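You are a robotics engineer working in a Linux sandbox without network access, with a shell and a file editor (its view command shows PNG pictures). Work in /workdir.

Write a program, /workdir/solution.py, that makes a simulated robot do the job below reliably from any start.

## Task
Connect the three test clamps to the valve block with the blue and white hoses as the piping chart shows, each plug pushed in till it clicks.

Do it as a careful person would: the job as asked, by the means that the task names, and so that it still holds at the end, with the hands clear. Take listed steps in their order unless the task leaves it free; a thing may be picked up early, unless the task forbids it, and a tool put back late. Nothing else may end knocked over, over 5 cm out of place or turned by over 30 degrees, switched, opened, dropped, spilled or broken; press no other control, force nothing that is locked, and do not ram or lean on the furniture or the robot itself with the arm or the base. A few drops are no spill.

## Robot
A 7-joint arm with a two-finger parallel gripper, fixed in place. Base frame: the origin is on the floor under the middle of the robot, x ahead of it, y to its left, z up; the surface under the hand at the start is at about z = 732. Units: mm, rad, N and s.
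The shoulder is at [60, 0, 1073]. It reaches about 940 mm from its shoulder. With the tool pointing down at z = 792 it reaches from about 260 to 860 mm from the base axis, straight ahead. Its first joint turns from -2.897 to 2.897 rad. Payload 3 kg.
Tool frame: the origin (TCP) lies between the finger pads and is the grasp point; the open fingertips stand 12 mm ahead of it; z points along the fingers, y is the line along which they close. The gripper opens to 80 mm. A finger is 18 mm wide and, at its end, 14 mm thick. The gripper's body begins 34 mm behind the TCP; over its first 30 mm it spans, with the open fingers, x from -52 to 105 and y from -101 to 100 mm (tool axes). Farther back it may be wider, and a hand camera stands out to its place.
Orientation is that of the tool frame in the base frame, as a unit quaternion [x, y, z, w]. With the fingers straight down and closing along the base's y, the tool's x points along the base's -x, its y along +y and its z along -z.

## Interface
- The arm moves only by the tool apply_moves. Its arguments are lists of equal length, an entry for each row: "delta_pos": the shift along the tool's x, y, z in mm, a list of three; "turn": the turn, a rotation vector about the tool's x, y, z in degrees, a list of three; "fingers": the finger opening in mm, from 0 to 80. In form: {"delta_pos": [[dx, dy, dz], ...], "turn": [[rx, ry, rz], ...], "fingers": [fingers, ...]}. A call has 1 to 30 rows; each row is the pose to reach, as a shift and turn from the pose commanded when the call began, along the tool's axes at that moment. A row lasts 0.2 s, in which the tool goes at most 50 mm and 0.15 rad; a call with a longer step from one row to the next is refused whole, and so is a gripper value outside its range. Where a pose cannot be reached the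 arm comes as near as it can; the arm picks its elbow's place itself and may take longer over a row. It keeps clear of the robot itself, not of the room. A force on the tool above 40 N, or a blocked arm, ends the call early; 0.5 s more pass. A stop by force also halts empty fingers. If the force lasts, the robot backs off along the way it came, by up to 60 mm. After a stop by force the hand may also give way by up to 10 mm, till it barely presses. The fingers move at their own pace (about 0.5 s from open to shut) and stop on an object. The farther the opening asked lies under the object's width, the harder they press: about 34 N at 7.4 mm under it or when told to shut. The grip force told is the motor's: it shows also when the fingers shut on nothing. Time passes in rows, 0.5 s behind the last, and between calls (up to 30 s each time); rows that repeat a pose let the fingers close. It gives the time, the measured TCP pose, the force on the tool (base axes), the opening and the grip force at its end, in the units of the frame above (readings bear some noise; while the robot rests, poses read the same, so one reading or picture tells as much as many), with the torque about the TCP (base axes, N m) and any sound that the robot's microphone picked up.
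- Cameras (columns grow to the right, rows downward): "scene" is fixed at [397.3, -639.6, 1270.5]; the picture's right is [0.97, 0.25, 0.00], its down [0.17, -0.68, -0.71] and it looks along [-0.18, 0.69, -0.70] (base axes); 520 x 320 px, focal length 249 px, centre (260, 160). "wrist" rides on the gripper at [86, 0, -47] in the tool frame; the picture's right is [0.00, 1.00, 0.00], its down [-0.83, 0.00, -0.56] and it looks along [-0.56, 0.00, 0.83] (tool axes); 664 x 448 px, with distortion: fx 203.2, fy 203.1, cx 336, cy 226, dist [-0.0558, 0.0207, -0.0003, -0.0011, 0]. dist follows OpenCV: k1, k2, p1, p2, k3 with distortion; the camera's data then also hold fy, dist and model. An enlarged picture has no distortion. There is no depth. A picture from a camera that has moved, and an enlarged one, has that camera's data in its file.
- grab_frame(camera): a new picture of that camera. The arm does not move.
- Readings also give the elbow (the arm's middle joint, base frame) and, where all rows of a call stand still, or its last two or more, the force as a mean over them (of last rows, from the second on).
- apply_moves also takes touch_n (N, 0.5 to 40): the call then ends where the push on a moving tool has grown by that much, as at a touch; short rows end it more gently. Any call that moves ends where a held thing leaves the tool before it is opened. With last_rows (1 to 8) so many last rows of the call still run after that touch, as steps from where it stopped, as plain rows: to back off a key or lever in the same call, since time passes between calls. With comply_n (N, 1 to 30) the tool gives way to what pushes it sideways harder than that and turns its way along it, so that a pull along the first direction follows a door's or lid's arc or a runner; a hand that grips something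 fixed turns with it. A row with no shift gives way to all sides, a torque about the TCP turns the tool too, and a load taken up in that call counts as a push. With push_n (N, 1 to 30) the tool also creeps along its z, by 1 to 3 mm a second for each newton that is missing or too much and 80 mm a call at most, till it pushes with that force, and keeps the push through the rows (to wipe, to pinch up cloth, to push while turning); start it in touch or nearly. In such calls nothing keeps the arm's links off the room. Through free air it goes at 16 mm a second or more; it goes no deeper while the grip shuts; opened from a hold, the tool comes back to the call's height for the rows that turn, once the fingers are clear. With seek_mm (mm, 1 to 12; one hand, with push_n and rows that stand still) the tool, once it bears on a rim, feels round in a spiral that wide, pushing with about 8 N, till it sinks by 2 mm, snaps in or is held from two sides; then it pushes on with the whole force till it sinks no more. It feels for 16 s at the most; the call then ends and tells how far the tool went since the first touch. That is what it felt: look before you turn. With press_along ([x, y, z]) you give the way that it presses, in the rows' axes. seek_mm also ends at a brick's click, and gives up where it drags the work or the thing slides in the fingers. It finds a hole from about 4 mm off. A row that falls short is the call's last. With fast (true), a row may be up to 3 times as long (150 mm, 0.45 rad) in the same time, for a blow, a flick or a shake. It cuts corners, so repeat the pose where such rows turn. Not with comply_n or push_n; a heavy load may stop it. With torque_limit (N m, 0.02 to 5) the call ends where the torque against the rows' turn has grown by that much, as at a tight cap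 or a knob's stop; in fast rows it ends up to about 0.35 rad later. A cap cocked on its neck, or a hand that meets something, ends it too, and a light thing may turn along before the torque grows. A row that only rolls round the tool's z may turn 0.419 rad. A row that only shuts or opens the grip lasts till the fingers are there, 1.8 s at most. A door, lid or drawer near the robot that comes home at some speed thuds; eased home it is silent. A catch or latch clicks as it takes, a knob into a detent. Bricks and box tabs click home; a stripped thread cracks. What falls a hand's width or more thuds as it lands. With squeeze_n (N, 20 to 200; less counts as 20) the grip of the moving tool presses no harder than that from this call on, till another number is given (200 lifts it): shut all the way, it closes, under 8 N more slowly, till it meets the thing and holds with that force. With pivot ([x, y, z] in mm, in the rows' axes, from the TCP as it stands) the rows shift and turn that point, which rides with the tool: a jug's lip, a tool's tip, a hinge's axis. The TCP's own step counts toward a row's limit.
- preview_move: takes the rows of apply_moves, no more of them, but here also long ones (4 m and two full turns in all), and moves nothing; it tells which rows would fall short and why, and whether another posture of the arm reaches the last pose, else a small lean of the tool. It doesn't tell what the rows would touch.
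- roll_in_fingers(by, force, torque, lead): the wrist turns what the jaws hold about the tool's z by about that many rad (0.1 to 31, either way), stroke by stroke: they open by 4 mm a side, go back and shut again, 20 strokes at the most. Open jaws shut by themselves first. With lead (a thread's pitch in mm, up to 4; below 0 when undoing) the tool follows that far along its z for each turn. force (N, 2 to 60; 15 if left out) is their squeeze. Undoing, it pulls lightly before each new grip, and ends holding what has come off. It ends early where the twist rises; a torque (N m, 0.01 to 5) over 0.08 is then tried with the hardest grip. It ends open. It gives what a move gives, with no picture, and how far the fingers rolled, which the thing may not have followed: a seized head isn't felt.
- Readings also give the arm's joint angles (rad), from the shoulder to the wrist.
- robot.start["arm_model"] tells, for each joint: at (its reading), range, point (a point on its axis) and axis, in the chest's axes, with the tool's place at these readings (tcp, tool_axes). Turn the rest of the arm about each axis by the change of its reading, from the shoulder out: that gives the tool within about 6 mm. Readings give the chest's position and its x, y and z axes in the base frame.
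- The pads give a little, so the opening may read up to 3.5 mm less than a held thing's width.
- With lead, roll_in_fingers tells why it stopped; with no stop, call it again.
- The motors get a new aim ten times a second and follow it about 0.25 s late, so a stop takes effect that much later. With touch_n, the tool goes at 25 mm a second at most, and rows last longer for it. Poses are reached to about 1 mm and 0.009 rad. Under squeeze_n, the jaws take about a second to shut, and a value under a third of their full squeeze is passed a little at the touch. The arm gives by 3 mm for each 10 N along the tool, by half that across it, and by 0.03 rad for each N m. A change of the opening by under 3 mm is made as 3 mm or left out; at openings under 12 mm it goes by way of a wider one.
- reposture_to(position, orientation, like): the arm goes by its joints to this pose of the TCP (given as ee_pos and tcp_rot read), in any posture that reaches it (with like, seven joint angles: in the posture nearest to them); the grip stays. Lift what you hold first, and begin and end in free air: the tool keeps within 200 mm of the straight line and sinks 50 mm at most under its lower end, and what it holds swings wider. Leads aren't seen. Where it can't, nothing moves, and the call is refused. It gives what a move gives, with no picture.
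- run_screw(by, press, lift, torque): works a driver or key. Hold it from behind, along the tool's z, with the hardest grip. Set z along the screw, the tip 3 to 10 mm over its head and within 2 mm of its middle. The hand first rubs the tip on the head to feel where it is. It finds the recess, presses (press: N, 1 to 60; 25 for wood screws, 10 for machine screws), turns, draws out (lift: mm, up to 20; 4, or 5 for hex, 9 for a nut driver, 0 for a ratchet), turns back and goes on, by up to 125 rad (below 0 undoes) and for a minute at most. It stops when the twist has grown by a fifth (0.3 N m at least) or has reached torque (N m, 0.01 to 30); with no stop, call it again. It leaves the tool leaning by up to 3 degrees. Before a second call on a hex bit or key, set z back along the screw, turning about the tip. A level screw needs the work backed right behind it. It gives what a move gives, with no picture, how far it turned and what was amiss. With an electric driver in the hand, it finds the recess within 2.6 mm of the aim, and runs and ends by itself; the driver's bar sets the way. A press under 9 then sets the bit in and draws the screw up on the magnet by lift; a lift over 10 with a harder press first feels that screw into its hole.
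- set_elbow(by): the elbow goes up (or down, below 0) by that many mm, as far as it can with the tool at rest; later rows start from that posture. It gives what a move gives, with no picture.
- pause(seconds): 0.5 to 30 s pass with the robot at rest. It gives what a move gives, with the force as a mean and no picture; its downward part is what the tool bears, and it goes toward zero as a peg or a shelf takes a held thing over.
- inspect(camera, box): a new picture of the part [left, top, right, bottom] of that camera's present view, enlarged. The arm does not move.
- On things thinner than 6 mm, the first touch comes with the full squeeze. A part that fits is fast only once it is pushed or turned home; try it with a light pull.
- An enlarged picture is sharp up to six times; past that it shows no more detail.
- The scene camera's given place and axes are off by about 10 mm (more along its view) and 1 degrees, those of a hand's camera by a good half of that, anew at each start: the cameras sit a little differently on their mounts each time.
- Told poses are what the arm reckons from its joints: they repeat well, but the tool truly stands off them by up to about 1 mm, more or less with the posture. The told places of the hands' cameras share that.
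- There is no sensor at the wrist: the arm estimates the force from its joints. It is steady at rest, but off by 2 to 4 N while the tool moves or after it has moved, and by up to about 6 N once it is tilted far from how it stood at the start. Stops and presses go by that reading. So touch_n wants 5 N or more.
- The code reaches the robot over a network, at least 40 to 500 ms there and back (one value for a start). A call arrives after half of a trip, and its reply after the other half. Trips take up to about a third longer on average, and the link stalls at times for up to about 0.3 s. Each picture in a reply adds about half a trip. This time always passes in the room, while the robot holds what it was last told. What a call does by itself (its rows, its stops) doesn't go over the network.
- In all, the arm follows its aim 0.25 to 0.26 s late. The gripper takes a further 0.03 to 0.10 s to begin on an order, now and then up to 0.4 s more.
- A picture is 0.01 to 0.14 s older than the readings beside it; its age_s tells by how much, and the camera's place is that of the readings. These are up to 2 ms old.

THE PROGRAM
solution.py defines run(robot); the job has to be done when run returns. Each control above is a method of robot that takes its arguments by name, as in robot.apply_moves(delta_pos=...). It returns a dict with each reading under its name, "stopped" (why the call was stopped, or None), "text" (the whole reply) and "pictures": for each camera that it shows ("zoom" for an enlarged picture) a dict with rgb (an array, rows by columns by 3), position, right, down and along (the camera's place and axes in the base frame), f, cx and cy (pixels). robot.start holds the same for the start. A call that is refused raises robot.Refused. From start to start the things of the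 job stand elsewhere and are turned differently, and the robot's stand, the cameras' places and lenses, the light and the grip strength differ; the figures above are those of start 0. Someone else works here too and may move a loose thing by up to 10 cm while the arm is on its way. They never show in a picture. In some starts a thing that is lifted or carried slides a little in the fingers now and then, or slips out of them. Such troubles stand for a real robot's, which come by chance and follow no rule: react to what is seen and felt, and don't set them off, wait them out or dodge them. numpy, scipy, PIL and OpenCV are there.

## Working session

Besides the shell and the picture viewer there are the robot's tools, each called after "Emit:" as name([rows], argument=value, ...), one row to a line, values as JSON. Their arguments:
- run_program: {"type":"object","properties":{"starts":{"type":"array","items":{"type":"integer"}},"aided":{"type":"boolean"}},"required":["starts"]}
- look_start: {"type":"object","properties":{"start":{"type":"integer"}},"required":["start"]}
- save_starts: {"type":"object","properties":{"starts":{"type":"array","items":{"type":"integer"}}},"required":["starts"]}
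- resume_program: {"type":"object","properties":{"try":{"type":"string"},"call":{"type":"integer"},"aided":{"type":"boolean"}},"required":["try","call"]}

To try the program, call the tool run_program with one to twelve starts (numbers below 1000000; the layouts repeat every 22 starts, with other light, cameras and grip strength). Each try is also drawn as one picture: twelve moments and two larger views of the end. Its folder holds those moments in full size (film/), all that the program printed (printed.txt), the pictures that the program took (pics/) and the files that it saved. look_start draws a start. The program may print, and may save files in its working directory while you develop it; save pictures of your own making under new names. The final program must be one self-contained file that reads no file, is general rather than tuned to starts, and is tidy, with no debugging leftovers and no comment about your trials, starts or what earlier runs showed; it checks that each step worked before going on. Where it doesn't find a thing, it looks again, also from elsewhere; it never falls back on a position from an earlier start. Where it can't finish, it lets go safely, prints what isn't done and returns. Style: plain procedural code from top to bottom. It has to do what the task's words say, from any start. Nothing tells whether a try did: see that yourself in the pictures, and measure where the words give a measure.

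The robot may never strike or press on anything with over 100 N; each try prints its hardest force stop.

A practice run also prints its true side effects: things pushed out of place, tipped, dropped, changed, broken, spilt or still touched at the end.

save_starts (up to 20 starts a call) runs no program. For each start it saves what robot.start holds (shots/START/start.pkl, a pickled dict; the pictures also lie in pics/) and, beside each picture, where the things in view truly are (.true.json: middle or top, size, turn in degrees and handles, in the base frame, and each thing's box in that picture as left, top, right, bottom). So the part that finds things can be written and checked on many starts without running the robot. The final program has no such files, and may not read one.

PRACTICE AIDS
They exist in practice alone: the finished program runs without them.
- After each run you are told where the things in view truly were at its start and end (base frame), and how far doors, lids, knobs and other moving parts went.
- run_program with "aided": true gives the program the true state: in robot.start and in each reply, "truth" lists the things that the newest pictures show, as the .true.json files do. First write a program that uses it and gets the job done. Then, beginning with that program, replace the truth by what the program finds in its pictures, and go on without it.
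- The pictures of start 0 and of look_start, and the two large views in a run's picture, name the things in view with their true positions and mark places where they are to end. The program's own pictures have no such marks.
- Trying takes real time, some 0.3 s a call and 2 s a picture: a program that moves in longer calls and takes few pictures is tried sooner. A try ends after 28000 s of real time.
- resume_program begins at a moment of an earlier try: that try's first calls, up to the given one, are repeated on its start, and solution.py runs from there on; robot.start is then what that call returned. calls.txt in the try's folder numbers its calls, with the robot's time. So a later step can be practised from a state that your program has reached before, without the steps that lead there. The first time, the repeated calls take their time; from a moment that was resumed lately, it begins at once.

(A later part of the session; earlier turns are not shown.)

Emit:
run_program(starts=[660,661,663,666,668,670,671,673,676,678,680,681])

```text
start 660: the program ran to its end; ended at 873 s after 318 calls; force stops 0; side effects: none; picture: runs/047_start660/film.png
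truly, at the start (base frame, mm): blue test hose middle [443.0, 248.0, 724.0]; blue hose plug middle [557.0, 248.0, 728.0], turned 170.0 degrees; blue hose plug middle [549.0, 207.0, 728.0], turned 170.0 degrees; blue test hose middle [443.0, 411.0, 725.0]; blue hose plug middle [542.0, 467.0, 728.0], turned -162.0 degrees; blue hose plug middle [554.0, 429.0, 729.0], turned -62.0 degrees; blue test hose middle [706.0, -250.0, 729.0]; blue hose plug middle [807.0, -201.0, 728.0], turned 162.0 degrees; blue hose plug middle [793.0, -241.0, 728.0], turned 156.0 degrees; white test hose middle [575.0, 394.0, 724.0]; white hose plug middle [677.0, 344.0, 728.0], turned 144.0 degrees; white hose plug middle [652.0, 310.0, 728.0], turned 144.0 degrees; white test hose middle [579.0, -260.0, 724.0]; white hose plug middle [688.0, -227.0, 728.0], turned -172.0 degrees; white hose plug middle [692.0, -268.0, 728.0], turned -176.0 degrees; white test hose middle [641.0, -385.0, 724.0]
truly, at the end (base frame, mm): blue test hose middle [526.0, 103.0, 820.0]; blue hose plug middle [622.0, 124.0, 783.0], turned -50.0 degrees; blue hose plug middle [488.0, 23.0, 794.0], turned -140.0 degrees; blue test hose middle [579.0, 106.0, 871.0]; blue hose plug middle [488.0, 142.0, 794.0], turned -125.0 degrees; blue hose plug middle [622.0, 24.0, 783.0], turned -122.0 degrees; blue test hose middle [544.0, -31.0, 808.0]; blue hose plug middle [488.0, -94.0, 794.0], turned -170.0 degrees; blue hose plug middle [622.0, -76.0, 783.0], turned -75.0 degrees; white test hose middle [528.0, 55.0, 868.0]; white hose plug middle [622.0, 76.0, 783.0], turned -59.0 degrees; white hose plug middle [488.0, -24.0, 794.0], turned -51.0 degrees; white test hose middle [562.0, -98.0, 886.0]; white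 hose plug middle [622.0, -123.0, 783.0], turned -30.0 degrees; white hose plug middle [488.0, -142.0, 794.0], turned -165.0 degrees; white test hose middle [555.0, 57.0, 875.0]
All six hoses are connected.

start 661: the program ran to its end; ended at 865 s after 339 calls; force stops 0; side effects: none; picture: runs/047_start661/film.png
truly, at the start (base frame, mm): blue test hose middle [533.0, 273.0, 724.0]; blue hose plug middle [629.0, 323.0, 728.0], turned -152.0 degrees; blue hose plug middle [649.0, 286.0, 728.0], turned -153.0 degrees; blue test hose middle [666.0, 507.0, 724.0]; blue hose plug middle [779.0, 498.0, 728.0], turned 165.0 degrees; blue hose plug middle [768.0, 458.0, 728.0], turned 165.0 degrees; blue test hose middle [686.0, -237.0, 724.0]; blue hose plug middle [797.0, -261.0, 728.0], turned 157.0 degrees; blue hose plug middle [780.0, -300.0, 728.0], turned 157.0 degrees; white test hose middle [692.0, 374.0, 724.0]; white hose plug middle [805.0, 364.0, 728.0], turned 164.0 degrees; white hose plug middle [793.0, 323.0, 728.0], turned 164.0 degrees; white test hose middle [600.0, -161.0, 724.0]; white hose plug middle [717.0, -153.0, 728.0], turned 158.0 degrees; white hose plug middle [701.0, -192.0, 728.0], turned 156.0 degrees; white test hose middle [618.0, -323.0, 724.0]
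truly, at the end (base frame, mm): blue test hose middle [590.0, 184.0, 836.0]; blue hose plug middle [672.0, 174.0, 783.0], turned -58.0 degrees; blue hose plug middle [538.0, 74.0, 794.0], turned 164.0 degrees; blue test hose middle [608.0, 138.0, 836.0]; blue hose plug middle [672.0, 74.0, 783.0], turned -104.0 degrees; blue hose plug middle [538.0, 192.0, 794.0], turned -106.0 degrees; blue test hose middle [611.0, 4.0, 884.0]; blue hose plug middle [672.0, -26.0, 783.0], turned -25.0 degrees; blue hose plug middle [538.0, -44.0, 794.0], turned -154.0 degrees; white test hose middle [580.0, 102.0, 806.0]; white hose plug middle [538.0, 26.0, 794.0], turned -66.0 degrees; white hose plug middle [672.0, 126.0, 783.0], turned -59.0 degrees; white test hose middle [595.0, -37.0, 874.0]; white hose plug middle [672.0, -74.0, 782.0], turned -61.0 degrees; white hose plug middle [538.0, -92.0, 794.0], turned -164.0 degrees; white test hose middle [639.0, 67.0, 806.0]
2B to X IN: the plug has shifted in the fingers; trying again
All six hoses are connected.

start 663: the program ran to its end; ended at 1194 s after 460 calls; force stops 0; side effects: none; picture: runs/047_start663/film.png
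truly, at the start (base frame, mm): blue test hose middle [317.0, 574.0, 724.0]; blue hose plug middle [376.0, 669.0, 728.0], turned -138.0 degrees; blue hose plug middle [409.0, 643.0, 728.0], turned -131.0 degrees; blue test hose middle [60.0, 648.0, 724.0]; blue hose plug middle [143.0, 726.0, 728.0], turned -148.0 degrees; blue hose plug middle [165.0, 690.0, 728.0], turned -148.0 degrees; blue test hose middle [653.0, 98.0, 724.0]; blue hose plug middle [712.0, 195.0, 728.0], turned -132.0 degrees; blue hose plug middle [743.0, 167.0, 728.0], turned -132.0 degrees; white test hose middle [274.0, 519.0, 728.0]; white hose plug middle [348.0, 608.0, 728.0], turned -32.0 degrees; white hose plug middle [371.0, 574.0, 728.0], turned 40.0 degrees; white test hose middle [558.0, 168.0, 724.0]; white hose plug middle [632.0, 253.0, 728.0], turned -142.0 degrees; white hose plug middle [658.0, 220.0, 728.0], turned -142.0 degrees; white test hose middle [743.0, -32.0, 724.0]
truly, at the end (base frame, mm): blue test hose middle [368.0, 438.0, 862.0]; blue hose plug middle [458.0, 422.0, 783.0], turned 100.0 degrees; blue hose plug middle [280.0, 410.0, 794.0], turned -87.0 degrees; blue test hose middle [342.0, 401.0, 815.0]; blue hose plug middle [388.0, 492.0, 783.0], turned -16.0 degrees; blue hose plug middle [364.0, 326.0, 794.0], turned -26.0 degrees; blue test hose middle [471.0, 324.0, 888.0]; blue hose plug middle [529.0, 351.0, 783.0], turned 15.0 degrees; blue hose plug middle [447.0, 243.0, 794.0], turned -123.0 degrees; white test hose middle [456.0, 390.0, 833.0]; white hose plug middle [422.0, 458.0, 783.0], turned -94.0 degrees; white hose plug middle [397.0, 293.0, 794.0], turned 154.0 degrees; white test hose middle [518.0, 284.0, 892.0]; white hose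 plug middle [563.0, 317.0, 783.0], turned -44.0 degrees; white hose plug middle [481.0, 209.0, 794.0], turned -136.0 degrees; white test hose middle [407.0, 412.0, 860.0]
1B to Y IN: the plug was taken badly; trying again
1B to Y IN: the plug was taken badly; trying again
1B to Y IN: the plug was taken badly; trying again
1B to Y IN: the plug was taken badly; trying again
1B to Y IN: the plug was taken badly; trying again
All six hoses are connected.

start 666: the program ran to its end; ended at 1221 s after 482 calls; force stops 0; side effects: none; picture: runs/047_start666/film.png
truly, at the start (base frame, mm): blue test hose middle [334.0, 274.0, 724.0]; blue hose plug middle [440.0, 313.0, 728.0], turned -170.0 degrees; blue hose plug middle [447.0, 272.0, 728.0], turned -170.0 degrees; blue test hose middle [514.0, 439.0, 724.0]; blue test hose middle [472.0, -237.0, 726.0]; blue hose plug middle [584.0, -246.0, 728.0], turned 163.0 degrees; blue hose plug middle [574.0, -287.0, 728.0], turned 166.0 degrees; white test hose middle [545.0, 361.0, 724.0]; white hose plug middle [659.0, 355.0, 728.0], turned 166.0 degrees; white hose plug middle [649.0, 314.0, 728.0], turned 166.0 degrees; white test hose middle [450.0, -174.0, 729.0]; white hose plug middle [562.0, -153.0, 728.0], turned 162.0 degrees; white hose plug middle [542.0, -190.0, 728.0], turned 147.0 degrees; white test hose middle [445.0, -412.0, 724.0]; white hose plug middle [543.0, -355.0, 728.0], turned -160.0 degrees; white hose plug middle [557.0, -395.0, 728.0], turned -160.0 degrees
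truly, at the end (base frame, mm): blue test hose middle [475.0, 155.0, 878.0]; blue hose plug middle [388.0, 192.0, 794.0], turned -105.0 degrees; blue hose plug middle [522.0, 74.0, 783.0], turned -61.0 degrees; blue test hose middle [476.0, 67.0, 798.0]; blue hose plug middle [388.0, 74.0, 794.0], turned -67.0 degrees; blue hose plug middle [522.0, 174.0, 783.0], turned -67.0 degrees; blue test hose middle [475.0, -41.0, 884.0]; blue hose plug middle [388.0, -44.0, 794.0], turned -40.0 degrees; blue hose plug middle [522.0, -26.0, 783.0], turned -137.0 degrees; white test hose middle [438.0, 108.0, 870.0]; white hose plug middle [522.0, 126.0, 783.0], turned -116.0 degrees; white hose plug middle [388.0, 26.0, 794.0], turned -98.0 degrees; white test hose middle [429.0, -122.0, 840.0]; white hose plug middle [522.0, -74.0, 783.0], turned -21.0 degrees; white hose plug middle [388.0, -92.0, 794.0], turned -159.0 degrees; white test hose middle [446.0, 98.0, 876.0]
3B to Z IN: the plug was taken badly; trying again
3B to Z IN: the plug was taken badly; trying again
3B to Z IN: the plug was taken badly; trying again
3B to Z IN: the plug was taken badly; trying again
All six hoses are connected.

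start 668: the program ran to its end; ended at 979 s after 403 calls; force stops 0; side effects: none; picture: runs/047_start668/film.png
truly, at the start (base frame, mm): blue test hose middle [584.0, 231.0, 724.0]; blue hose plug middle [696.0, 247.0, 728.0], turned 177.0 degrees; blue hose plug middle [694.0, 205.0, 728.0], turned 177.0 degrees; blue test hose middle [626.0, 410.0, 724.0]; blue hose plug middle [734.0, 442.0, 728.0], turned -174.0 degrees; blue hose plug middle [739.0, 401.0, 728.0], turned -174.0 degrees; blue test hose middle [611.0, -312.0, 726.0]; blue hose plug middle [720.0, -288.0, 728.0], turned 2.0 degrees; blue hose plug middle [725.0, -329.0, 728.0], turned -179.0 degrees; white test hose middle [564.0, 318.0, 724.0]; white hose plug middle [676.0, 345.0, 728.0], turned -175.0 degrees; white hose plug middle [674.0, 308.0, 728.0], turned -177.0 degrees; white test hose middle [622.0, -259.0, 726.0]; white hose plug middle [721.0, -202.0, 728.0], turned -161.0 degrees; white hose plug middle [734.0, -242.0, 728.0], turned -157.0 degrees; white test hose middle [713.0, -456.0, 724.0]
truly, at the end (base frame, mm): blue test hose middle [626.0, 103.0, 861.0]; blue hose plug middle [538.0, 142.0, 794.0], turned -121.0 degrees; blue hose plug middle [672.0, 24.0, 783.0], turned -175.0 degrees; blue test hose middle [626.0, 37.0, 802.0]; blue hose plug middle [538.0, 24.0, 794.0], turned -62.0 degrees; blue hose plug middle [672.0, 124.0, 783.0], turned -59.0 degrees; blue test hose middle [614.0, -55.0, 888.0]; blue hose plug middle [672.0, -76.0, 783.0], turned -53.0 degrees; blue hose plug middle [538.0, -94.0, 794.0], turned -169.0 degrees; white test hose middle [576.0, 66.0, 859.0]; white hose plug middle [672.0, 76.0, 783.0],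 turned -57.0 degrees; white hose plug middle [538.0, -24.0, 794.0], turned -129.0 degrees; white test hose middle [612.0, -99.0, 886.0]; white hose plug middle [672.0, -124.0, 783.0], turned -20.0 degrees; white hose plug middle [538.0, -142.0, 794.0], turned -164.0 degrees; white test hose middle [625.0, 64.0, 871.0]
1B to Y IN: the plug was taken badly; trying again
3A to Z OUT: the plug was held up or lost on its way; trying again
3B to Z IN: the plug was taken badly; trying again
All six hoses are connected.

start 670: the program ran to its end; ended at 907 s after 355 calls; force stops 0; side effects: none; picture: runs/047_start670/film.png
truly, at the start (base frame, mm): blue test hose middle [56.0, 576.0, 724.0]; blue hose plug middle [153.0, 635.0, 728.0], turned -159.0 degrees; blue hose plug middle [168.0, 596.0, 728.0], turned -159.0 degrees; blue test hose middle [89.0, 742.0, 724.0]; blue hose plug middle [181.0, 808.0, 728.0], turned -155.0 degrees; blue hose plug middle [199.0, 770.0, 728.0], turned -155.0 degrees; blue test hose middle [546.0, 259.0, 726.0]; blue hose plug middle [628.0, 338.0, 728.0], turned -106.0 degrees; blue hose plug middle [651.0, 303.0, 728.0], turned -141.0 degrees; white test hose middle [-1.0, 651.0, 725.0]; white hose plug middle [88.0, 722.0, 728.0], turned 28.0 degrees; white hose plug middle [108.0, 685.0, 728.0], turned -152.0 degrees; white test hose middle [474.0, 267.0, 726.0]; white hose plug middle [519.0, 351.0, 728.0], turned -154.0 degrees; white hose plug middle [537.0, 313.0, 728.0], turned 160.0 degrees; white test hose middle [665.0, 121.0, 724.0]
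truly, at the end (base frame, mm): blue test hose middle [265.0, 544.0, 868.0]; blue hose plug middle [174.0, 516.0, 794.0], turned -65.0 degrees; blue hose plug middle [352.0, 528.0, 783.0], turned -130.0 degrees; blue test hose middle [236.0, 503.0, 839.0]; blue hose plug middle [281.0, 598.0, 783.0], turned -16.0 degrees; blue hose plug middle [257.0, 433.0, 794.0], turned 1.0 degrees; blue test hose middle [366.0, 431.0, 888.0]; blue hose plug middle [423.0, 457.0, 783.0], turned 15.0 degrees; blue hose plug middle [341.0, 349.0, 794.0], turned -113.0 degrees; white test hose middle [269.0, 485.0, 798.0]; white hose plug middle [291.0, 399.0, 794.0], turned -25.0 degrees; white hose plug middle [315.0, 564.0, 783.0], turned -15.0 degrees; white test hose middle [384.0, 384.0, 835.0]; white hose plug middle [457.0, 423.0, 783.0], turned 64.0 degrees; white hose plug middle [375.0, 315.0, 794.0], turned 76.0 degrees; white test hose middle [286.0, 519.0, 877.0]
1B to Y IN: the fingers met something beside the plug; trying again
All six hoses are connected.

start 671: the program ran to its end; ended at 2362 s after 791 calls; force stops 0; side effects: none; picture: runs/047_start671/film.png
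truly, at the start (base frame, mm): blue test hose middle [286.0, 565.0, 729.0]; blue hose plug middle [338.0, 640.0, 728.0], turned -21.0 degrees; blue hose plug middle [389.0, 537.0, 728.0], turned -80.0 degrees; blue test hose middle [21.0, 599.0, 724.0]; blue hose plug middle [35.0, 712.0, 728.0], turned -108.0 degrees; blue hose plug middle [75.0, 699.0, 728.0], turned -108.0 degrees; blue test hose middle [664.0, 233.0, 724.0]; blue hose plug middle [672.0, 346.0, 728.0], turned -105.0 degrees; blue hose plug middle [713.0, 335.0, 728.0], turned -105.0 degrees; white test hose middle [144.0, 607.0, 724.0]; white hose plug middle [240.0, 667.0, 728.0], turned -159.0 degrees; white hose plug middle [255.0, 628.0, 728.0], turned -159.0 degrees; white test hose middle [480.0, 127.0, 724.0]; white hose plug middle [534.0, 227.0, 728.0], turned -129.0 degrees; white hose plug middle [567.0, 200.0, 728.0], turned -129.0 degrees; white test hose middle [628.0, -49.0, 724.0]
truly, at the end (base frame, mm): blue test hose middle [367.0, 319.0, 839.0]; blue hose plug middle [376.0, 243.0, 794.0], turned 58.0 degrees; blue hose plug middle [458.0, 351.0, 783.0], turned 120.0 degrees; blue test hose middle [361.0, 386.0, 802.0]; blue hose plug middle [293.0, 327.0, 794.0], turned -27.0 degrees; blue hose plug middle [317.0, 492.0, 783.0], turned -65.0 degrees; blue test hose middle [288.0, 440.0, 869.0]; blue hose plug middle [387.0, 422.0, 783.0], turned -56.0 degrees; blue hose plug middle [209.0, 410.0, 794.0], turned -80.0 degrees; white test hose middle [307.0, 390.0, 871.0]; white hose plug middle [351.0, 458.0, 783.0], turned -68.0 degrees; white hose plug middle [327.0, 293.0, 794.0], turned -84.0 degrees; white test hose middle [435.0, 290.0, 888.0]; white hose plug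 middle [492.0, 317.0, 783.0], turned 16.0 degrees; white hose plug middle [410.0, 209.0, 794.0], turned -120.0 degrees; white test hose middle [318.0, 376.0, 862.0]
2A to X OUT: the plug is not where it was seen; trying again
3A to Z OUT: no blue hose was found that can be taken; trying again
3A to Z OUT: no blue hose was found that can be taken; trying again
3A to Z OUT: no blue hose was found that can be taken; trying again
3A to Z OUT: no blue hose was found that can be taken; trying again
3A to Z OUT: no blue hose was found that can be taken; trying again
3A to Z OUT: no blue hose was found that can be taken; trying again
3A to Z OUT: the fingers did not close on a hose; trying again
3A to Z OUT: no blue hose was found that can be taken; trying again
3A to Z OUT: no blue hose was found that can be taken; trying again
3A to Z OUT: no blue hose was found that can be taken; trying again
3A to Z OUT: no blue hose was found that can be taken; trying again
3A to Z OUT: no blue hose was found that can be taken; trying again
3A to Z OUT: no blue hose was found that can be taken; trying again
3A to Z OUT: no blue hose was found that can be taken; trying again
3A to Z OUT: no blue hose was found that can be taken; trying again
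3A to Z OUT: no blue hose was found that can be taken; trying again
3A to Z OUT: no blue hose was found that can be taken; trying again
3A to Z OUT: no blue hose was found that can be taken; trying again
3A to Z OUT: no blue hose was found that can be taken; trying again
3A to Z OUT: no blue hose was found that can be taken; trying again
3A to Z OUT: no blue hose was found that can be taken; trying again
3A to Z OUT: no blue hose was found that can be taken; trying again
3A to Z OUT: no blue hose was found that can be taken; trying again
3A to Z OUT: no blue hose was found that can be taken; trying again
All six hoses are connected.

start 673: the program ran to its end; ended at 968 s after 395 calls; force stops 0; side effects: none; picture: runs/047_start673/film.png
truly, at the start (base frame, mm): blue test hose middle [97.0, 640.0, 726.0]; blue hose plug middle [195.0, 687.0, 728.0], turned -165.0 degrees; blue hose plug middle [215.0, 652.0, 728.0], turned -162.0 degrees; blue test hose middle [-38.0, 737.0, 724.0]; blue hose plug middle [43.0, 816.0, 728.0], turned -146.0 degrees; blue hose plug middle [67.0, 781.0, 728.0], turned -146.0 degrees; blue test hose middle [488.0, 165.0, 724.0]; blue hose plug middle [558.0, 255.0, 728.0], turned -138.0 degrees; blue hose plug middle [586.0, 223.0, 728.0], turned -138.0 degrees; white test hose middle [75.0, 700.0, 726.0]; white hose plug middle [154.0, 783.0, 728.0], turned -143.0 degrees; white hose plug middle [176.0, 748.0, 728.0], turned 131.0 degrees; white test hose middle [421.0, 226.0, 724.0]; white hose plug middle [486.0, 319.0, 728.0], turned -136.0 degrees; white hose plug middle [516.0, 289.0, 728.0], turned -136.0 degrees; white test hose middle [618.0, 154.0, 724.0]
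truly, at the end (base frame, mm): blue test hose middle [218.0, 465.0, 815.0]; blue hose plug middle [317.0, 492.0, 783.0], turned -68.0 degrees; blue hose plug middle [139.0, 481.0, 794.0], turned -25.0 degrees; blue test hose middle [275.0, 472.0, 818.0]; blue hose plug middle [222.0, 397.0, 794.0], turned 152.0 degrees; blue hose plug middle [246.0, 563.0, 783.0], turned -82.0 degrees; blue test hose middle [331.0, 394.0, 889.0]; blue hose plug middle [387.0, 421.0, 783.0], turned -14.0 degrees; blue hose plug middle [306.0, 314.0, 794.0], turned -111.0 degrees; white test hose middle [223.0, 448.0, 841.0]; white hose plug middle [280.0, 528.0, 783.0], turned -24.0 degrees; white hose plug middle [256.0, 363.0, 794.0], turned -98.0 degrees; white test hose middle [355.0, 366.0, 883.0]; white hose plug middle [421.0, 388.0, 783.0], turned 15.0 degrees; white hose plug middle [340.0, 280.0, 794.0], turned -105.0 degrees; white test hose middle [258.0, 489.0, 872.0]
1B to Y IN: the plug was taken badly; trying again
All six hoses are connected.

start 676: the program ran to its end; ended at 988 s after 386 calls; force stops 0; side effects: none; picture: runs/047_start676/film.png
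truly, at the start (base frame, mm): blue test hose middle [246.0, 554.0, 724.0]; blue hose plug middle [323.0, 619.0, 728.0], turned -131.0 degrees; blue hose plug middle [355.0, 591.0, 728.0], turned -134.0 degrees; blue test hose middle [147.0, 782.0, 724.0]; blue hose plug middle [256.0, 817.0, 728.0], turned -173.0 degrees; blue hose plug middle [261.0, 775.0, 728.0], turned -173.0 degrees; blue test hose middle [482.0, 76.0, 724.0]; blue hose plug middle [572.0, 146.0, 728.0], turned -150.0 degrees; blue hose plug middle [591.0, 108.0, 728.0], turned -155.0 degrees; white test hose middle [241.0, 651.0, 724.0]; white hose plug middle [303.0, 746.0, 728.0], turned -133.0 degrees; white hose plug middle [333.0, 717.0, 728.0], turned -133.0 degrees; white test hose middle [505.0, 166.0, 724.0]; white hose plug middle [578.0, 252.0, 728.0], turned -140.0 degrees; white hose plug middle [606.0, 220.0, 728.0], turned -140.0 degrees; white test hose middle [637.0, 77.0, 724.0]
truly, at the end (base frame, mm): blue test hose middle [305.0, 449.0, 846.0]; blue hose plug middle [387.0, 422.0, 783.0], turned 100.0 degrees; blue hose plug middle [209.0, 410.0, 794.0], turned -69.0 degrees; blue test hose middle [360.0, 384.0, 799.0]; blue hose plug middle [293.0, 327.0, 794.0], turned -28.0 degrees; blue hose plug middle [317.0, 492.0, 783.0], turned -4.0 degrees; blue test hose middle [396.0, 338.0, 855.0]; blue hose plug middle [376.0, 243.0, 794.0], turned -107.0 degrees; blue hose plug middle [458.0, 351.0, 783.0], turned -165.0 degrees; white test hose middle [282.0, 385.0, 848.0]; white hose plug middle [327.0, 293.0, 794.0], turned 50.0 degrees; white hose plug middle [351.0, 458.0, 783.0], turned -57.0 degrees; white test hose middle [335.0, 411.0, 862.0]; white hose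 plug middle [421.0, 388.0, 783.0], turned -63.0 degrees; white hose plug middle [243.0, 376.0, 794.0], turned -57.0 degrees; white test hose middle [425.0, 292.0, 884.0]
1B to Y IN: the plug slipped out; trying again
2A to X OUT: the plug has shifted in the fingers; trying again
3A to Z OUT: the fingers met something beside the plug; trying again
All six hoses are connected.

start 678: the program ran to its end; ended at 924 s after 395 calls; force stops 0; side effects: none; picture: runs/047_start678/film.png
truly, at the start (base frame, mm): blue test hose middle [201.0, 593.0, 724.0]; blue hose plug middle [266.0, 687.0, 728.0], turned -135.0 degrees; blue hose plug middle [295.0, 657.0, 728.0], turned -135.0 degrees; blue test hose middle [-87.0, 690.0, 724.0]; blue hose plug middle [-12.0, 776.0, 728.0], turned -142.0 degrees; blue hose plug middle [14.0, 742.0, 728.0], turned -142.0 degrees; blue test hose middle [601.0, 276.0, 724.0]; blue hose plug middle [624.0, 390.0, 728.0], turned -131.0 degrees; blue hose plug middle [655.0, 361.0, 728.0], turned -134.0 degrees; white test hose middle [88.0, 652.0, 724.0]; white hose plug middle [175.0, 725.0, 728.0], turned -151.0 degrees; white hose plug middle [196.0, 689.0, 728.0], turned -151.0 degrees; white test hose middle [512.0, 214.0, 724.0]; white hose plug middle [550.0, 322.0, 728.0], turned -120.0 degrees; white hose plug middle [586.0, 301.0, 728.0], turned -123.0 degrees; white test hose middle [690.0, 233.0, 724.0]
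truly, at the end (base frame, mm): blue test hose middle [297.0, 518.0, 874.0]; blue hose plug middle [209.0, 481.0, 794.0], turned -70.0 degrees; blue hose plug middle [388.0, 492.0, 783.0], turned -70.0 degrees; blue test hose middle [361.0, 456.0, 804.0]; blue hose plug middle [293.0, 397.0, 794.0], turned -62.0 degrees; blue hose plug middle [317.0, 563.0, 783.0], turned -67.0 degrees; blue test hose middle [370.0, 398.0, 858.0]; blue hose plug middle [458.0, 421.0, 783.0], turned -57.0 degrees; blue hose plug middle [376.0, 314.0, 794.0], turned -114.0 degrees; white test hose middle [297.0, 472.0, 861.0]; white hose plug middle [327.0, 363.0, 794.0], turned 23.0 degrees; white hose plug middle [351.0, 529.0, 783.0], turned -70.0 degrees; white test hose middle [434.0, 361.0, 887.0]; white hose plug middle [493.0, 387.0, 783.0], turned 16.0 degrees; white hose plug middle [410.0, 280.0, 794.0], turned -120.0 degrees; white test hose middle [321.0, 457.0, 856.0]
1A to Y OUT: the fingers did not close on a plug; trying again
1B to Y IN: the plug was taken badly; trying again
All six hoses are connected.

start 680: the program ran to its end; ended at 974 s after 395 calls; force stops 0; side effects: none; picture: runs/047_start680/film.png
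truly, at the start (base frame, mm): blue test hose middle [256.0, 667.0, 730.0]; blue hose plug middle [324.0, 730.0, 728.0], turned -115.0 degrees; blue hose plug middle [361.0, 711.0, 728.0], turned -113.0 degrees; blue test hose middle [51.0, 698.0, 724.0]; blue hose plug middle [81.0, 808.0, 728.0], turned -115.0 degrees; blue hose plug middle [118.0, 790.0, 728.0], turned -115.0 degrees; blue test hose middle [561.0, 242.0, 726.0]; blue hose plug middle [660.0, 294.0, 728.0], turned -169.0 degrees; blue hose plug middle [675.0, 256.0, 728.0], turned -166.0 degrees; white test hose middle [195.0, 604.0, 724.0]; white hose plug middle [266.0, 693.0, 728.0], turned -141.0 degrees; white hose plug middle [293.0, 661.0, 728.0], turned -98.0 degrees; white test hose middle [474.0, 239.0, 725.0]; white hose plug middle [538.0, 334.0, 728.0], turned -135.0 degrees; white hose plug middle [566.0, 304.0, 728.0], turned 45.0 degrees; white test hose middle [612.0, 145.0, 724.0]
truly, at the end (base frame, mm): blue test hose middle [282.0, 426.0, 844.0]; blue hose plug middle [209.0, 481.0, 794.0], turned 115.0 degrees; blue hose plug middle [388.0, 492.0, 783.0], turned 144.0 degrees; blue test hose middle [264.0, 467.0, 838.0]; blue hose plug middle [317.0, 563.0, 783.0], turned -10.0 degrees; blue hose plug middle [293.0, 397.0, 794.0], turned -14.0 degrees; blue test hose middle [395.0, 397.0, 886.0]; blue hose plug middle [458.0, 422.0, 783.0], turned 10.0 degrees; blue hose plug middle [376.0, 314.0, 794.0], turned -109.0 degrees; white test hose middle [377.0, 447.0, 808.0]; white hose plug middle [327.0, 363.0, 794.0], turned -20.0 degrees; white hose plug middle [351.0, 529.0, 783.0], turned 58.0 degrees; white test hose middle [470.0, 338.0, 890.0]; white hose plug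 middle [410.0, 280.0, 794.0], turned -119.0 degrees; white hose plug middle [492.0, 387.0, 783.0], turned -165.0 degrees; white test hose middle [339.0, 480.0, 856.0]
1B to Y IN: the fingers did not close on a hose; trying again
2A to X OUT: the plug was taken badly; trying again
All six hoses are connected.

start 681: the program ran to its end; ended at 1309 s after 549 calls; force stops 0; side effects: none; picture: runs/047_start681/film.png
truly, at the start (base frame, mm): blue test hose middle [205.0, 545.0, 726.0]; blue hose plug middle [289.0, 622.0, 728.0], turned -89.0 degrees; blue hose plug middle [309.0, 587.0, 728.0], turned -148.0 degrees; blue test hose middle [88.0, 683.0, 724.0]; blue hose plug middle [168.0, 763.0, 728.0], turned -124.0 degrees; blue test hose middle [723.0, 268.0, 724.0]; blue hose plug middle [782.0, 365.0, 728.0], turned -131.0 degrees; blue hose plug middle [814.0, 338.0, 728.0], turned -131.0 degrees; white test hose middle [152.0, 575.0, 726.0]; white hose plug middle [187.0, 684.0, 728.0], turned -123.0 degrees; white hose plug middle [223.0, 662.0, 728.0], turned -121.0 degrees; white test hose middle [572.0, 247.0, 724.0]; white hose plug middle [648.0, 334.0, 728.0], turned -147.0 degrees; white hose plug middle [671.0, 298.0, 728.0], turned -147.0 degrees; white test hose middle [758.0, 204.0, 724.0]; white hose plug middle [825.0, 296.0, 728.0], turned -137.0 degrees
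truly, at the end (base frame, mm): blue test hose middle [367.0, 525.0, 853.0]; blue hose plug middle [458.0, 492.0, 783.0], turned -10.0 degrees; blue hose plug middle [280.0, 481.0, 794.0], turned -72.0 degrees; blue test hose middle [322.0, 488.0, 824.0]; blue hose plug middle [388.0, 563.0, 783.0], turned 0.0 degrees; blue hose plug middle [364.0, 397.0, 794.0], turned -128.0 degrees; blue test hose middle [470.0, 397.0, 887.0]; blue hose plug middle [529.0, 421.0, 783.0], turned 14.0 degrees; blue hose plug middle [447.0, 314.0, 794.0], turned -126.0 degrees; white test hose middle [356.0, 476.0, 807.0]; white hose plug middle [422.0, 529.0, 783.0], turned -53.0 degrees; white hose plug middle [397.0, 363.0, 794.0], turned -123.0 degrees; white test hose middle [493.0, 361.0, 883.0]; white hose plug middle [563.0, 387.0, 783.0], turned -16.0 degrees; white hose plug middle [481.0, 280.0, 794.0], turned -90.0 degrees; white test hose middle [405.0, 478.0, 863.0]
2A to X OUT: no blue hose was found that can be taken; trying again
2A to X OUT: the plug is not where it was seen; trying again
2A to X OUT: the fingers met something beside the plug; trying again
2A to X OUT: the plug was taken badly; trying again
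2A to X OUT: the plug was taken badly; trying again
All six hoses are connected.
```

```bash
cd /workdir; cp -r src /tmp/src_047; ls runs/047_start671 | grep -v '^[vn][0-9]' ; grep -n "=====" runs/047_start671/log.txt | sed -n 8,14p; awk '/===== Z OUT/{c++} c==1' runs/047_start671/log.txt | grep -v "^send" | cut -c1-200 | head -120
```

```text
calls.txt
film
film.png
log.txt
pics
printed.txt
solution.py
410:===== X IN 2B white None
479:===== X IN 2B white X IN
530:===== Z OUT 3A blue None
616:===== Z OUT 3A blue None
718:===== Z OUT 3A blue None
825:===== Z OUT 3A blue None
932:===== Z OUT 3A blue None
===== Z OUT 3A blue None
way 10 of 24 cost 2.1 step 0.18 margin 0.64 ends [ 0.49  0.4  -0.06  1.35 -0.11  1.76 -0.36]
picture 52
  plug white [  58.82 -256.72    8.  ] yaw 5 score 2.5 len 365 True inf
  plug white [  54.44 -215.24    8.  ] yaw 6 score 1.9 len 370 True inf
way 0 of 12 cost 1.0 step 0.13 margin 1.04 ends [1.09 0.54 0.22 1.14 0.07 1.81 0.52]
picture 53
  plug blue [205.56 302.48   8.  ] yaw 154 score 2.4 len 140 False 108.33333333333333
  plug blue [204.56 345.94   8.  ] yaw 155 score 2.4 len 110 False 80.0
way 3 of 12 cost 1.0 step 0.09 margin 1.02 ends [ 0.46  0.29 -0.08  1.48 -0.06  1.56 -0.4 ]
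picture 54
  plug white [  58.88 -256.85    8.  ] yaw 5 score 2.8 len 370 True inf
  plug white [  54.31 -215.27    8.  ] yaw 5 score 2.3 len 365 True inf
way 1 of 12 cost 1.1 step 0.09 margin 1.17 ends [ 1.05  0.45  0.34  1.27 -0.03  1.62  0.58]
picture 55
  plug blue [205.93 302.     8.  ] yaw 155 score 2.4 len 205 False 101.66666666666667
  plug blue [204.53 346.18   8.  ] yaw 155 score 2.3 len 110 False 50.0
way 1 of 12 cost 0.9 step 0.09 margin 1.16 ends [ 0.56  0.12 -0.04  1.73 -0.1   1.66 -0.26]
picture 56
  plug white [  54.67 -215.26    8.  ] yaw 6 score 3.0 len 370 True inf
  plug white [  59.37 -256.84    8.  ] yaw 6 score 3.0 len 370 True inf
way 0 of 12 cost 0.7 step 0.06 margin 1.22 ends [0.91 0.22 0.31 1.62 0.09 1.66 0.43]
picture 57
  plug blue [205.72 302.47   8.  ] yaw 154 score 2.5 len 200 False inf
  plug blue [201.48 346.5    8.  ] yaw 156 score 2.4 len 65 False 103.33333333333333
  rate [205.72 302.47   8.  ] 0 room -85.2 clutter 0.14 0
  rate [205.72 302.47   8.  ] -14 room -105.2 clutter 0.16 0
  rate [205.72 302.47   8.  ] 14 room -64.4 clutter 0.45 0
  rate [205.72 302.47   8.  ] -28 room -82.7 clutter 0.28 0
  rate [205.72 302.47   8.  ] 28 room -64.7 clutter 0.47 0
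  rate [201.48 346.5    8.  ] 0 room -48.5 clutter 0.84 0
  rate [201.48 346.5    8.  ] -14 room -78.8 clutter 1.21 0
  rate [201.48 346.5    8.  ] 14 room -32.7 clutter 1.06 0
  rate [201.48 346.5    8.  ] -28 room -84.9 clutter 1.37 0
  rate [201.48 346.5    8.  ] 28 room -16.8 clutter 1.12 0
spot [ 40.  370.   16.3] 0.0516019379481042
no way miss 1.8411002353304333 []
no way miss 0.6499890341645166 []
no way miss 0.35867474869529464 []
no way miss 0.09887792098014773 []
no way miss 0.10734628791185699 []
no way miss 0.9039040207784761 []
no way miss 0.13070207220261273 []
no way miss 0.9299170832712527 []
no way miss 0.0291917026819075 []
no way miss 0.3492816857270726 []
way 0 of 12 cost 0.8 step 0.09 margin 1.24 ends [ 0.45  0.39 -0.    1.35 -0.13  1.76 -0.35]
picture 58
  plug white [  58.8  -256.41    8.  ] yaw 6 score 2.6 len 370 True inf
  plug white [  54.61 -215.52    8.  ] yaw 4 score 2.0 len 370 True inf
way 0 of 12 cost 1.0 step 0.13 margin 1.04 ends [1.06 0.55 0.27 1.14 0.05 1.81 0.53]
picture 59
  plug blue [201.88 347.24   8.  ] yaw 156 score 2.5 len 110 False 153.33333333333334
  plug blue [205.54 302.46   8.  ] yaw 154 score 2.4 len 140 False 183.33333333333334
  rate [201.88 347.24   8.  ] 0 room -47.8 clutter 0.69 0
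  rate [201.88 347.24   8.  ] -14 room -78.2 clutter 1.20 0
  rate [201.88 347.24   8.  ] 14 room -32.1 clutter 1.00 0
  rate [201.88 347.24   8.  ] -28 room -85.4 clutter 1.31 0
  rate [201.88 347.24   8.  ] 28 room -16.1 clutter 1.05 0
  rate [205.54 302.46   8.  ] 0 room -85.1 clutter 0.03 0
  rate [205.54 302.46   8.  ] -14 room -105.0 clutter 0.11 0
  rate [205.54 302.46   8.  ] 14 room -64.2 clutter 0.32 0
  rate [205.54 302.46   8.  ] -28 room -82.5 clutter 0.27 0
  rate [205.54 302.46   8.  ] 28 room -64.7 clutter 0.35 0
spot [ 40.  370.   16.3] 0.0516019379481042
no way miss 0.2529101268877234 []
no way miss 0.6026360709816755 []
no way miss 0.2579352644269987 []
no way miss 0.5894099967035855 []
no way miss 0.20809081458465842 []
no way miss 1.9142725703173624 []
no way miss 0.6079797802675867 []
no way miss 0.25790350181982236 []
no way miss 0.24145897917117137 []
no way miss 0.2553399880834716 []
TROUBLE no blue hose was found that can be taken
```

View /workdir/runs/047_start671/film.png

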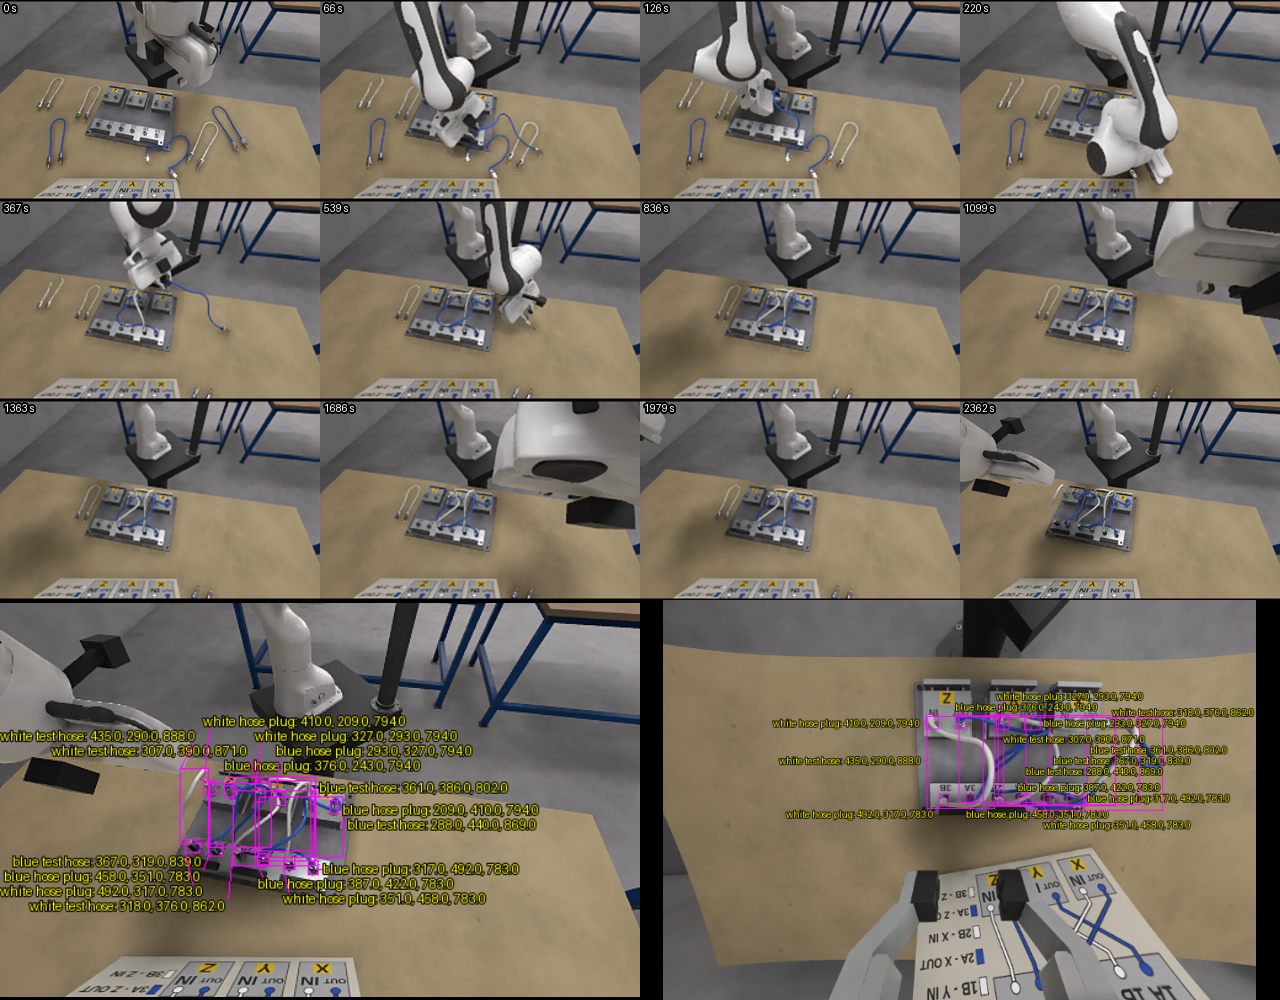

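```bash
cd /workdir; grep -n "=====\|TROUBLE\|aside" runs/047_start671/log.txt | head -60; awk '/===== X OUT/{c++} c==1' runs/047_start671/log.txt | cut -c1-200 | head -60
```

```text
18:===== 1A Y OUT blue None
84:===== 1A Y OUT blue 1A
133:===== 1B Y IN white None
194:===== 1B Y IN white 1B
241:===== X OUT 2A blue None
259:aside [141.25 101.67  16.  ] 22.876478563859074 0.06088460286458333 to [ 40. 370.  20.] False
281:TROUBLE the plug is not where it was seen
284:===== X OUT 2A blue None
360:===== X OUT 2A blue X OUT
410:===== X IN 2B white None
479:===== X IN 2B white X IN
530:===== Z OUT 3A blue None
613:TROUBLE no blue hose was found that can be taken
616:===== Z OUT 3A blue None
715:TROUBLE no blue hose was found that can be taken
718:===== Z OUT 3A blue None
822:TROUBLE no blue hose was found that can be taken
825:===== Z OUT 3A blue None
929:TROUBLE no blue hose was found that can be taken
932:===== Z OUT 3A blue None
1016:TROUBLE no blue hose was found that can be taken
1019:===== Z OUT 3A blue None
1118:TROUBLE no blue hose was found that can be taken
1121:===== Z OUT 3A blue None
1144:aside [233.1 332.5  16. ] -25.123521436140955 6.818114030361175 to [ 40. 370.  20.] False
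1149:TROUBLE the fingers did not close on a hose
1152:===== Z OUT 3A blue None
1256:TROUBLE no blue hose was found that can be taken
1259:===== Z OUT 3A blue None
1379:TROUBLE no blue hose was found that can be taken
1382:===== Z OUT 3A blue None
1465:TROUBLE no blue hose was found that can be taken
1468:===== Z OUT 3A blue None
1583:TROUBLE no blue hose was found that can be taken
1586:===== Z OUT 3A blue None
1669:TROUBLE no blue hose was found that can be taken
1672:===== Z OUT 3A blue None
1787:TROUBLE no blue hose was found that can be taken
1790:===== Z OUT 3A blue None
1911:TROUBLE no blue hose was found that can be taken
1914:===== Z OUT 3A blue None
2013:TROUBLE no blue hose was found that can be taken
2016:===== Z OUT 3A blue None
2136:TROUBLE no blue hose was found that can be taken
2139:===== Z OUT 3A blue None
2243:TROUBLE no blue hose was found that can be taken
2246:===== Z OUT 3A blue None
2366:TROUBLE no blue hose was found that can be taken
2369:===== Z OUT 3A blue None
2473:TROUBLE no blue hose was found that can be taken
2476:===== Z OUT 3A blue None
2596:TROUBLE no blue hose was found that can be taken
2599:===== Z OUT 3A blue None
2718:TROUBLE no blue hose was found that can be taken
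2721:===== Z OUT 3A blue None
2847:TROUBLE no blue hose was found that can be taken
2850:===== Z OUT 3A blue None
2975:TROUBLE no blue hose was found that can be taken
2978:===== Z OUT 3A blue None
3077:TROUBLE no blue hose was found that can be taken
===== X OUT 2A blue None
way 8 of 24 cost 3.1 step 0.20 margin 0.68 ends [0.99 0.56 0.37 1.14 0.01 1.8  0.56]
send 25 t 281.3 to [ 231.    613.02 1125.04 -134.88   22.      0.  ] err [ 0.1   1.08 -0.94] F [ 1.6  -0.68 -0.59] w 28.7 q [1.02 0.56 0.33 1.13 0.02 1.81 0.55]  
picture 27
  plug blue [170.74 114.11   8.  ] yaw 23 score 2.7 len 355 True inf
  plug blue [200.71 231.93   8.  ] yaw 52 score 2.5 len 370 False inf
  rate [170.74 114.11   8.  ] 0 room -23.0 clutter 0.00 0
  rate [170.74 114.11   8.  ] -14 room -19.4 clutter 0.00 0
  rate [170.74 114.11   8.  ] 14 room -19.4 clutter 0.06 0
  rate [170.74 114.11   8.  ] -28 room -19.4 clutter 0.00 0
  rate [170.74 114.11   8.  ] 28 room -17.4 clutter 0.27 0
  rate [200.71 231.93   8.  ] 0 room -4.6 clutter 0.18 0
  rate [200.71 231.93   8.  ] -14 room -17.3 clutter 0.06 0
  rate [200.71 231.93   8.  ] 14 room -21.4 clutter 0.39 0
  rate [200.71 231.93   8.  ] -28 room -13.2 clutter 0.00 0
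  rate [200.71 231.93   8.  ] 28 room -38.2 clutter 0.49 0
spot [ 40.  370.   16.3] 0.0516019379481042
way 15 of 24 cost 4.3 step 0.19 margin 0.74 ends [ 0.89  0.93  0.64  1.73 -0.77  0.75 -2.6 ]
aside [141.25 101.67  16.  ] 22.876478563859074 0.06088460286458333 to [ 40. 370.  20.] False
send 30 t 290.0 to [384.85 529.11 868.68  47.71   6.6    0.  ] err [ 0.45  0.19 -0.78] F [0.8 0.8 0.6] w 38.8 q [ 0.39  0.57  0.65  2.   -0.61  0.64 -2.55]  
send 6 t 291.9 to [384.85 529.11 761.52  68.     0.     0.  ] err [ 0.15 -0.21 -0.42] F [-0.6 -1.4  0.5] w 38.8 q [ 0.45  0.84  0.58  1.86 -0.73  0.66 -2.85]  
send 4 t 293.6 to [384.85 529.11 736.52  68.     0.     0.  ] err [ 0.15  0.89 -0.52] F [ 1.1 -0.2 -0.6] w 38.8 q [ 0.48  0.89  0.55  1.83 -0.75  0.64 -2.84]  
send 3 t 295.2 to [384.85 529.11 736.52  68.     0.     0.  ] err [ 0.15  0.79 -0.52] F [ 1.74  0.15 -0.51] w 16.8 q [ 0.48  0.89  0.55  1.83 -0.75  0.63 -2.84]  
send 18 t 299.5 to [123.26 646.69 760.52  79.21   0.     0.  ] err [ 0.34  0.51 -0.42] F [ 1.2 -0.6  1.2] w 16.8 q [ 0.88  0.94  0.65  1.72 -0.79  0.76 -2.59]  
send 3 t 301.0 to [123.26 646.69 740.52  79.21   0.     0.  ] err [ 0.54 -0.29 -0.52] F [0.9 0.5 0.2] w 16.8 q [ 0.91  0.97  0.61  1.71 -0.79  0.73 -2.59]  
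send 3 t 302.6 to [123.26 646.69 740.52  79.21   0.     0.  ] err [ 0.54 -0.29 -0.52] F [ 0.52  0.12 -0.13] w 29.0 q [ 0.91  0.97  0.61  1.71 -0.79  0.73 -2.59]  
send 2 t 303.7 to [123.26 646.69 800.52  79.21   0.     0.  ] err [-0.26 -0.19 -0.32] F [1.1 1.5 0.1] w 29.0 q [ 0.85  0.86  0.69  1.76 -0.73  0.8  -2.62]  
way 13 of 24 cost 3.2 step 0.13 margin 0.87 ends [1.11 0.44 0.24 1.27 0.01 1.62 0.56]
send 30 t 310.5 to [ 211.48  630.58 1127.79 -127.23   11.99    0.  ] err [-0.48  1.12 -1.09] F [ 0.  -1.1 -0.2] w 29.0 q [ 1.09  0.46  0.29  1.28 -0.04  1.61  0.45]  
send 4 t 312.0 to [ 217.4   629.5  1137.   -134.88   11.99    0.  ] err [ 0.4  0.9 -1. ] F [ 1.25 -0.96 -0.2 ] w 29.0 q [ 1.09  0.45  0.28  1.27 -0.01  1.61  0.56]  
picture 28
  plug blue [167.74 362.58   8.  ] yaw 73 score 2.1 len 395 False inf
  rate [167.74 362.58   8.  ] 0 room 1.2 clutter 0.12 0
  rate [167.74 362.58   8.  ] -14 room 5.3 clutter 0.00 0
  rate [167.74 362.58   8.  ] 14 room -10.3 clutter 0.10 0
  rate [167.74 362.58   8.  ] -28 room 6.1 clutter 0.01 0
  rate [167.74 362.58   8.  ] 28 room 10.5 clutter 0.15 0
way 0 of 24 cost 2.5 step 0.31 margin 0.64 ends [0.91 1.06 0.55 1.52 1.78 0.07 0.61]
send 23 t 318.5 to [ 241.89  677.96  791.82 -256.     47.      0.  ] err [-0.19 -0.16 -1.02] F [1.1 1.1 1.6] w 35.0 q [0.88 0.88 0.54 1.69 1.77 0.1  0.68]  
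picture 29
TROUBLE the plug is not where it was seen
send 3 t 321.5 to [ 241.89  677.96  791.82 -256.     47.      0.  ] err [-0.09 -0.16 -0.82] F [0.98 1.03 1.48] w 35.0 q [0.88 0.88 0.54 1.69 1.77 0.1  0.68]  
send 5 t 323.6 to [ 246.28  660.21  810.52 -256.     47.      0.  ] err [ 0.22  0.49 -0.62] F [ 2.3 -0.8 -0.6] w 35.0 q [0.84 0.81 0.55 1.77 1.79 0.11 0.68]  
```

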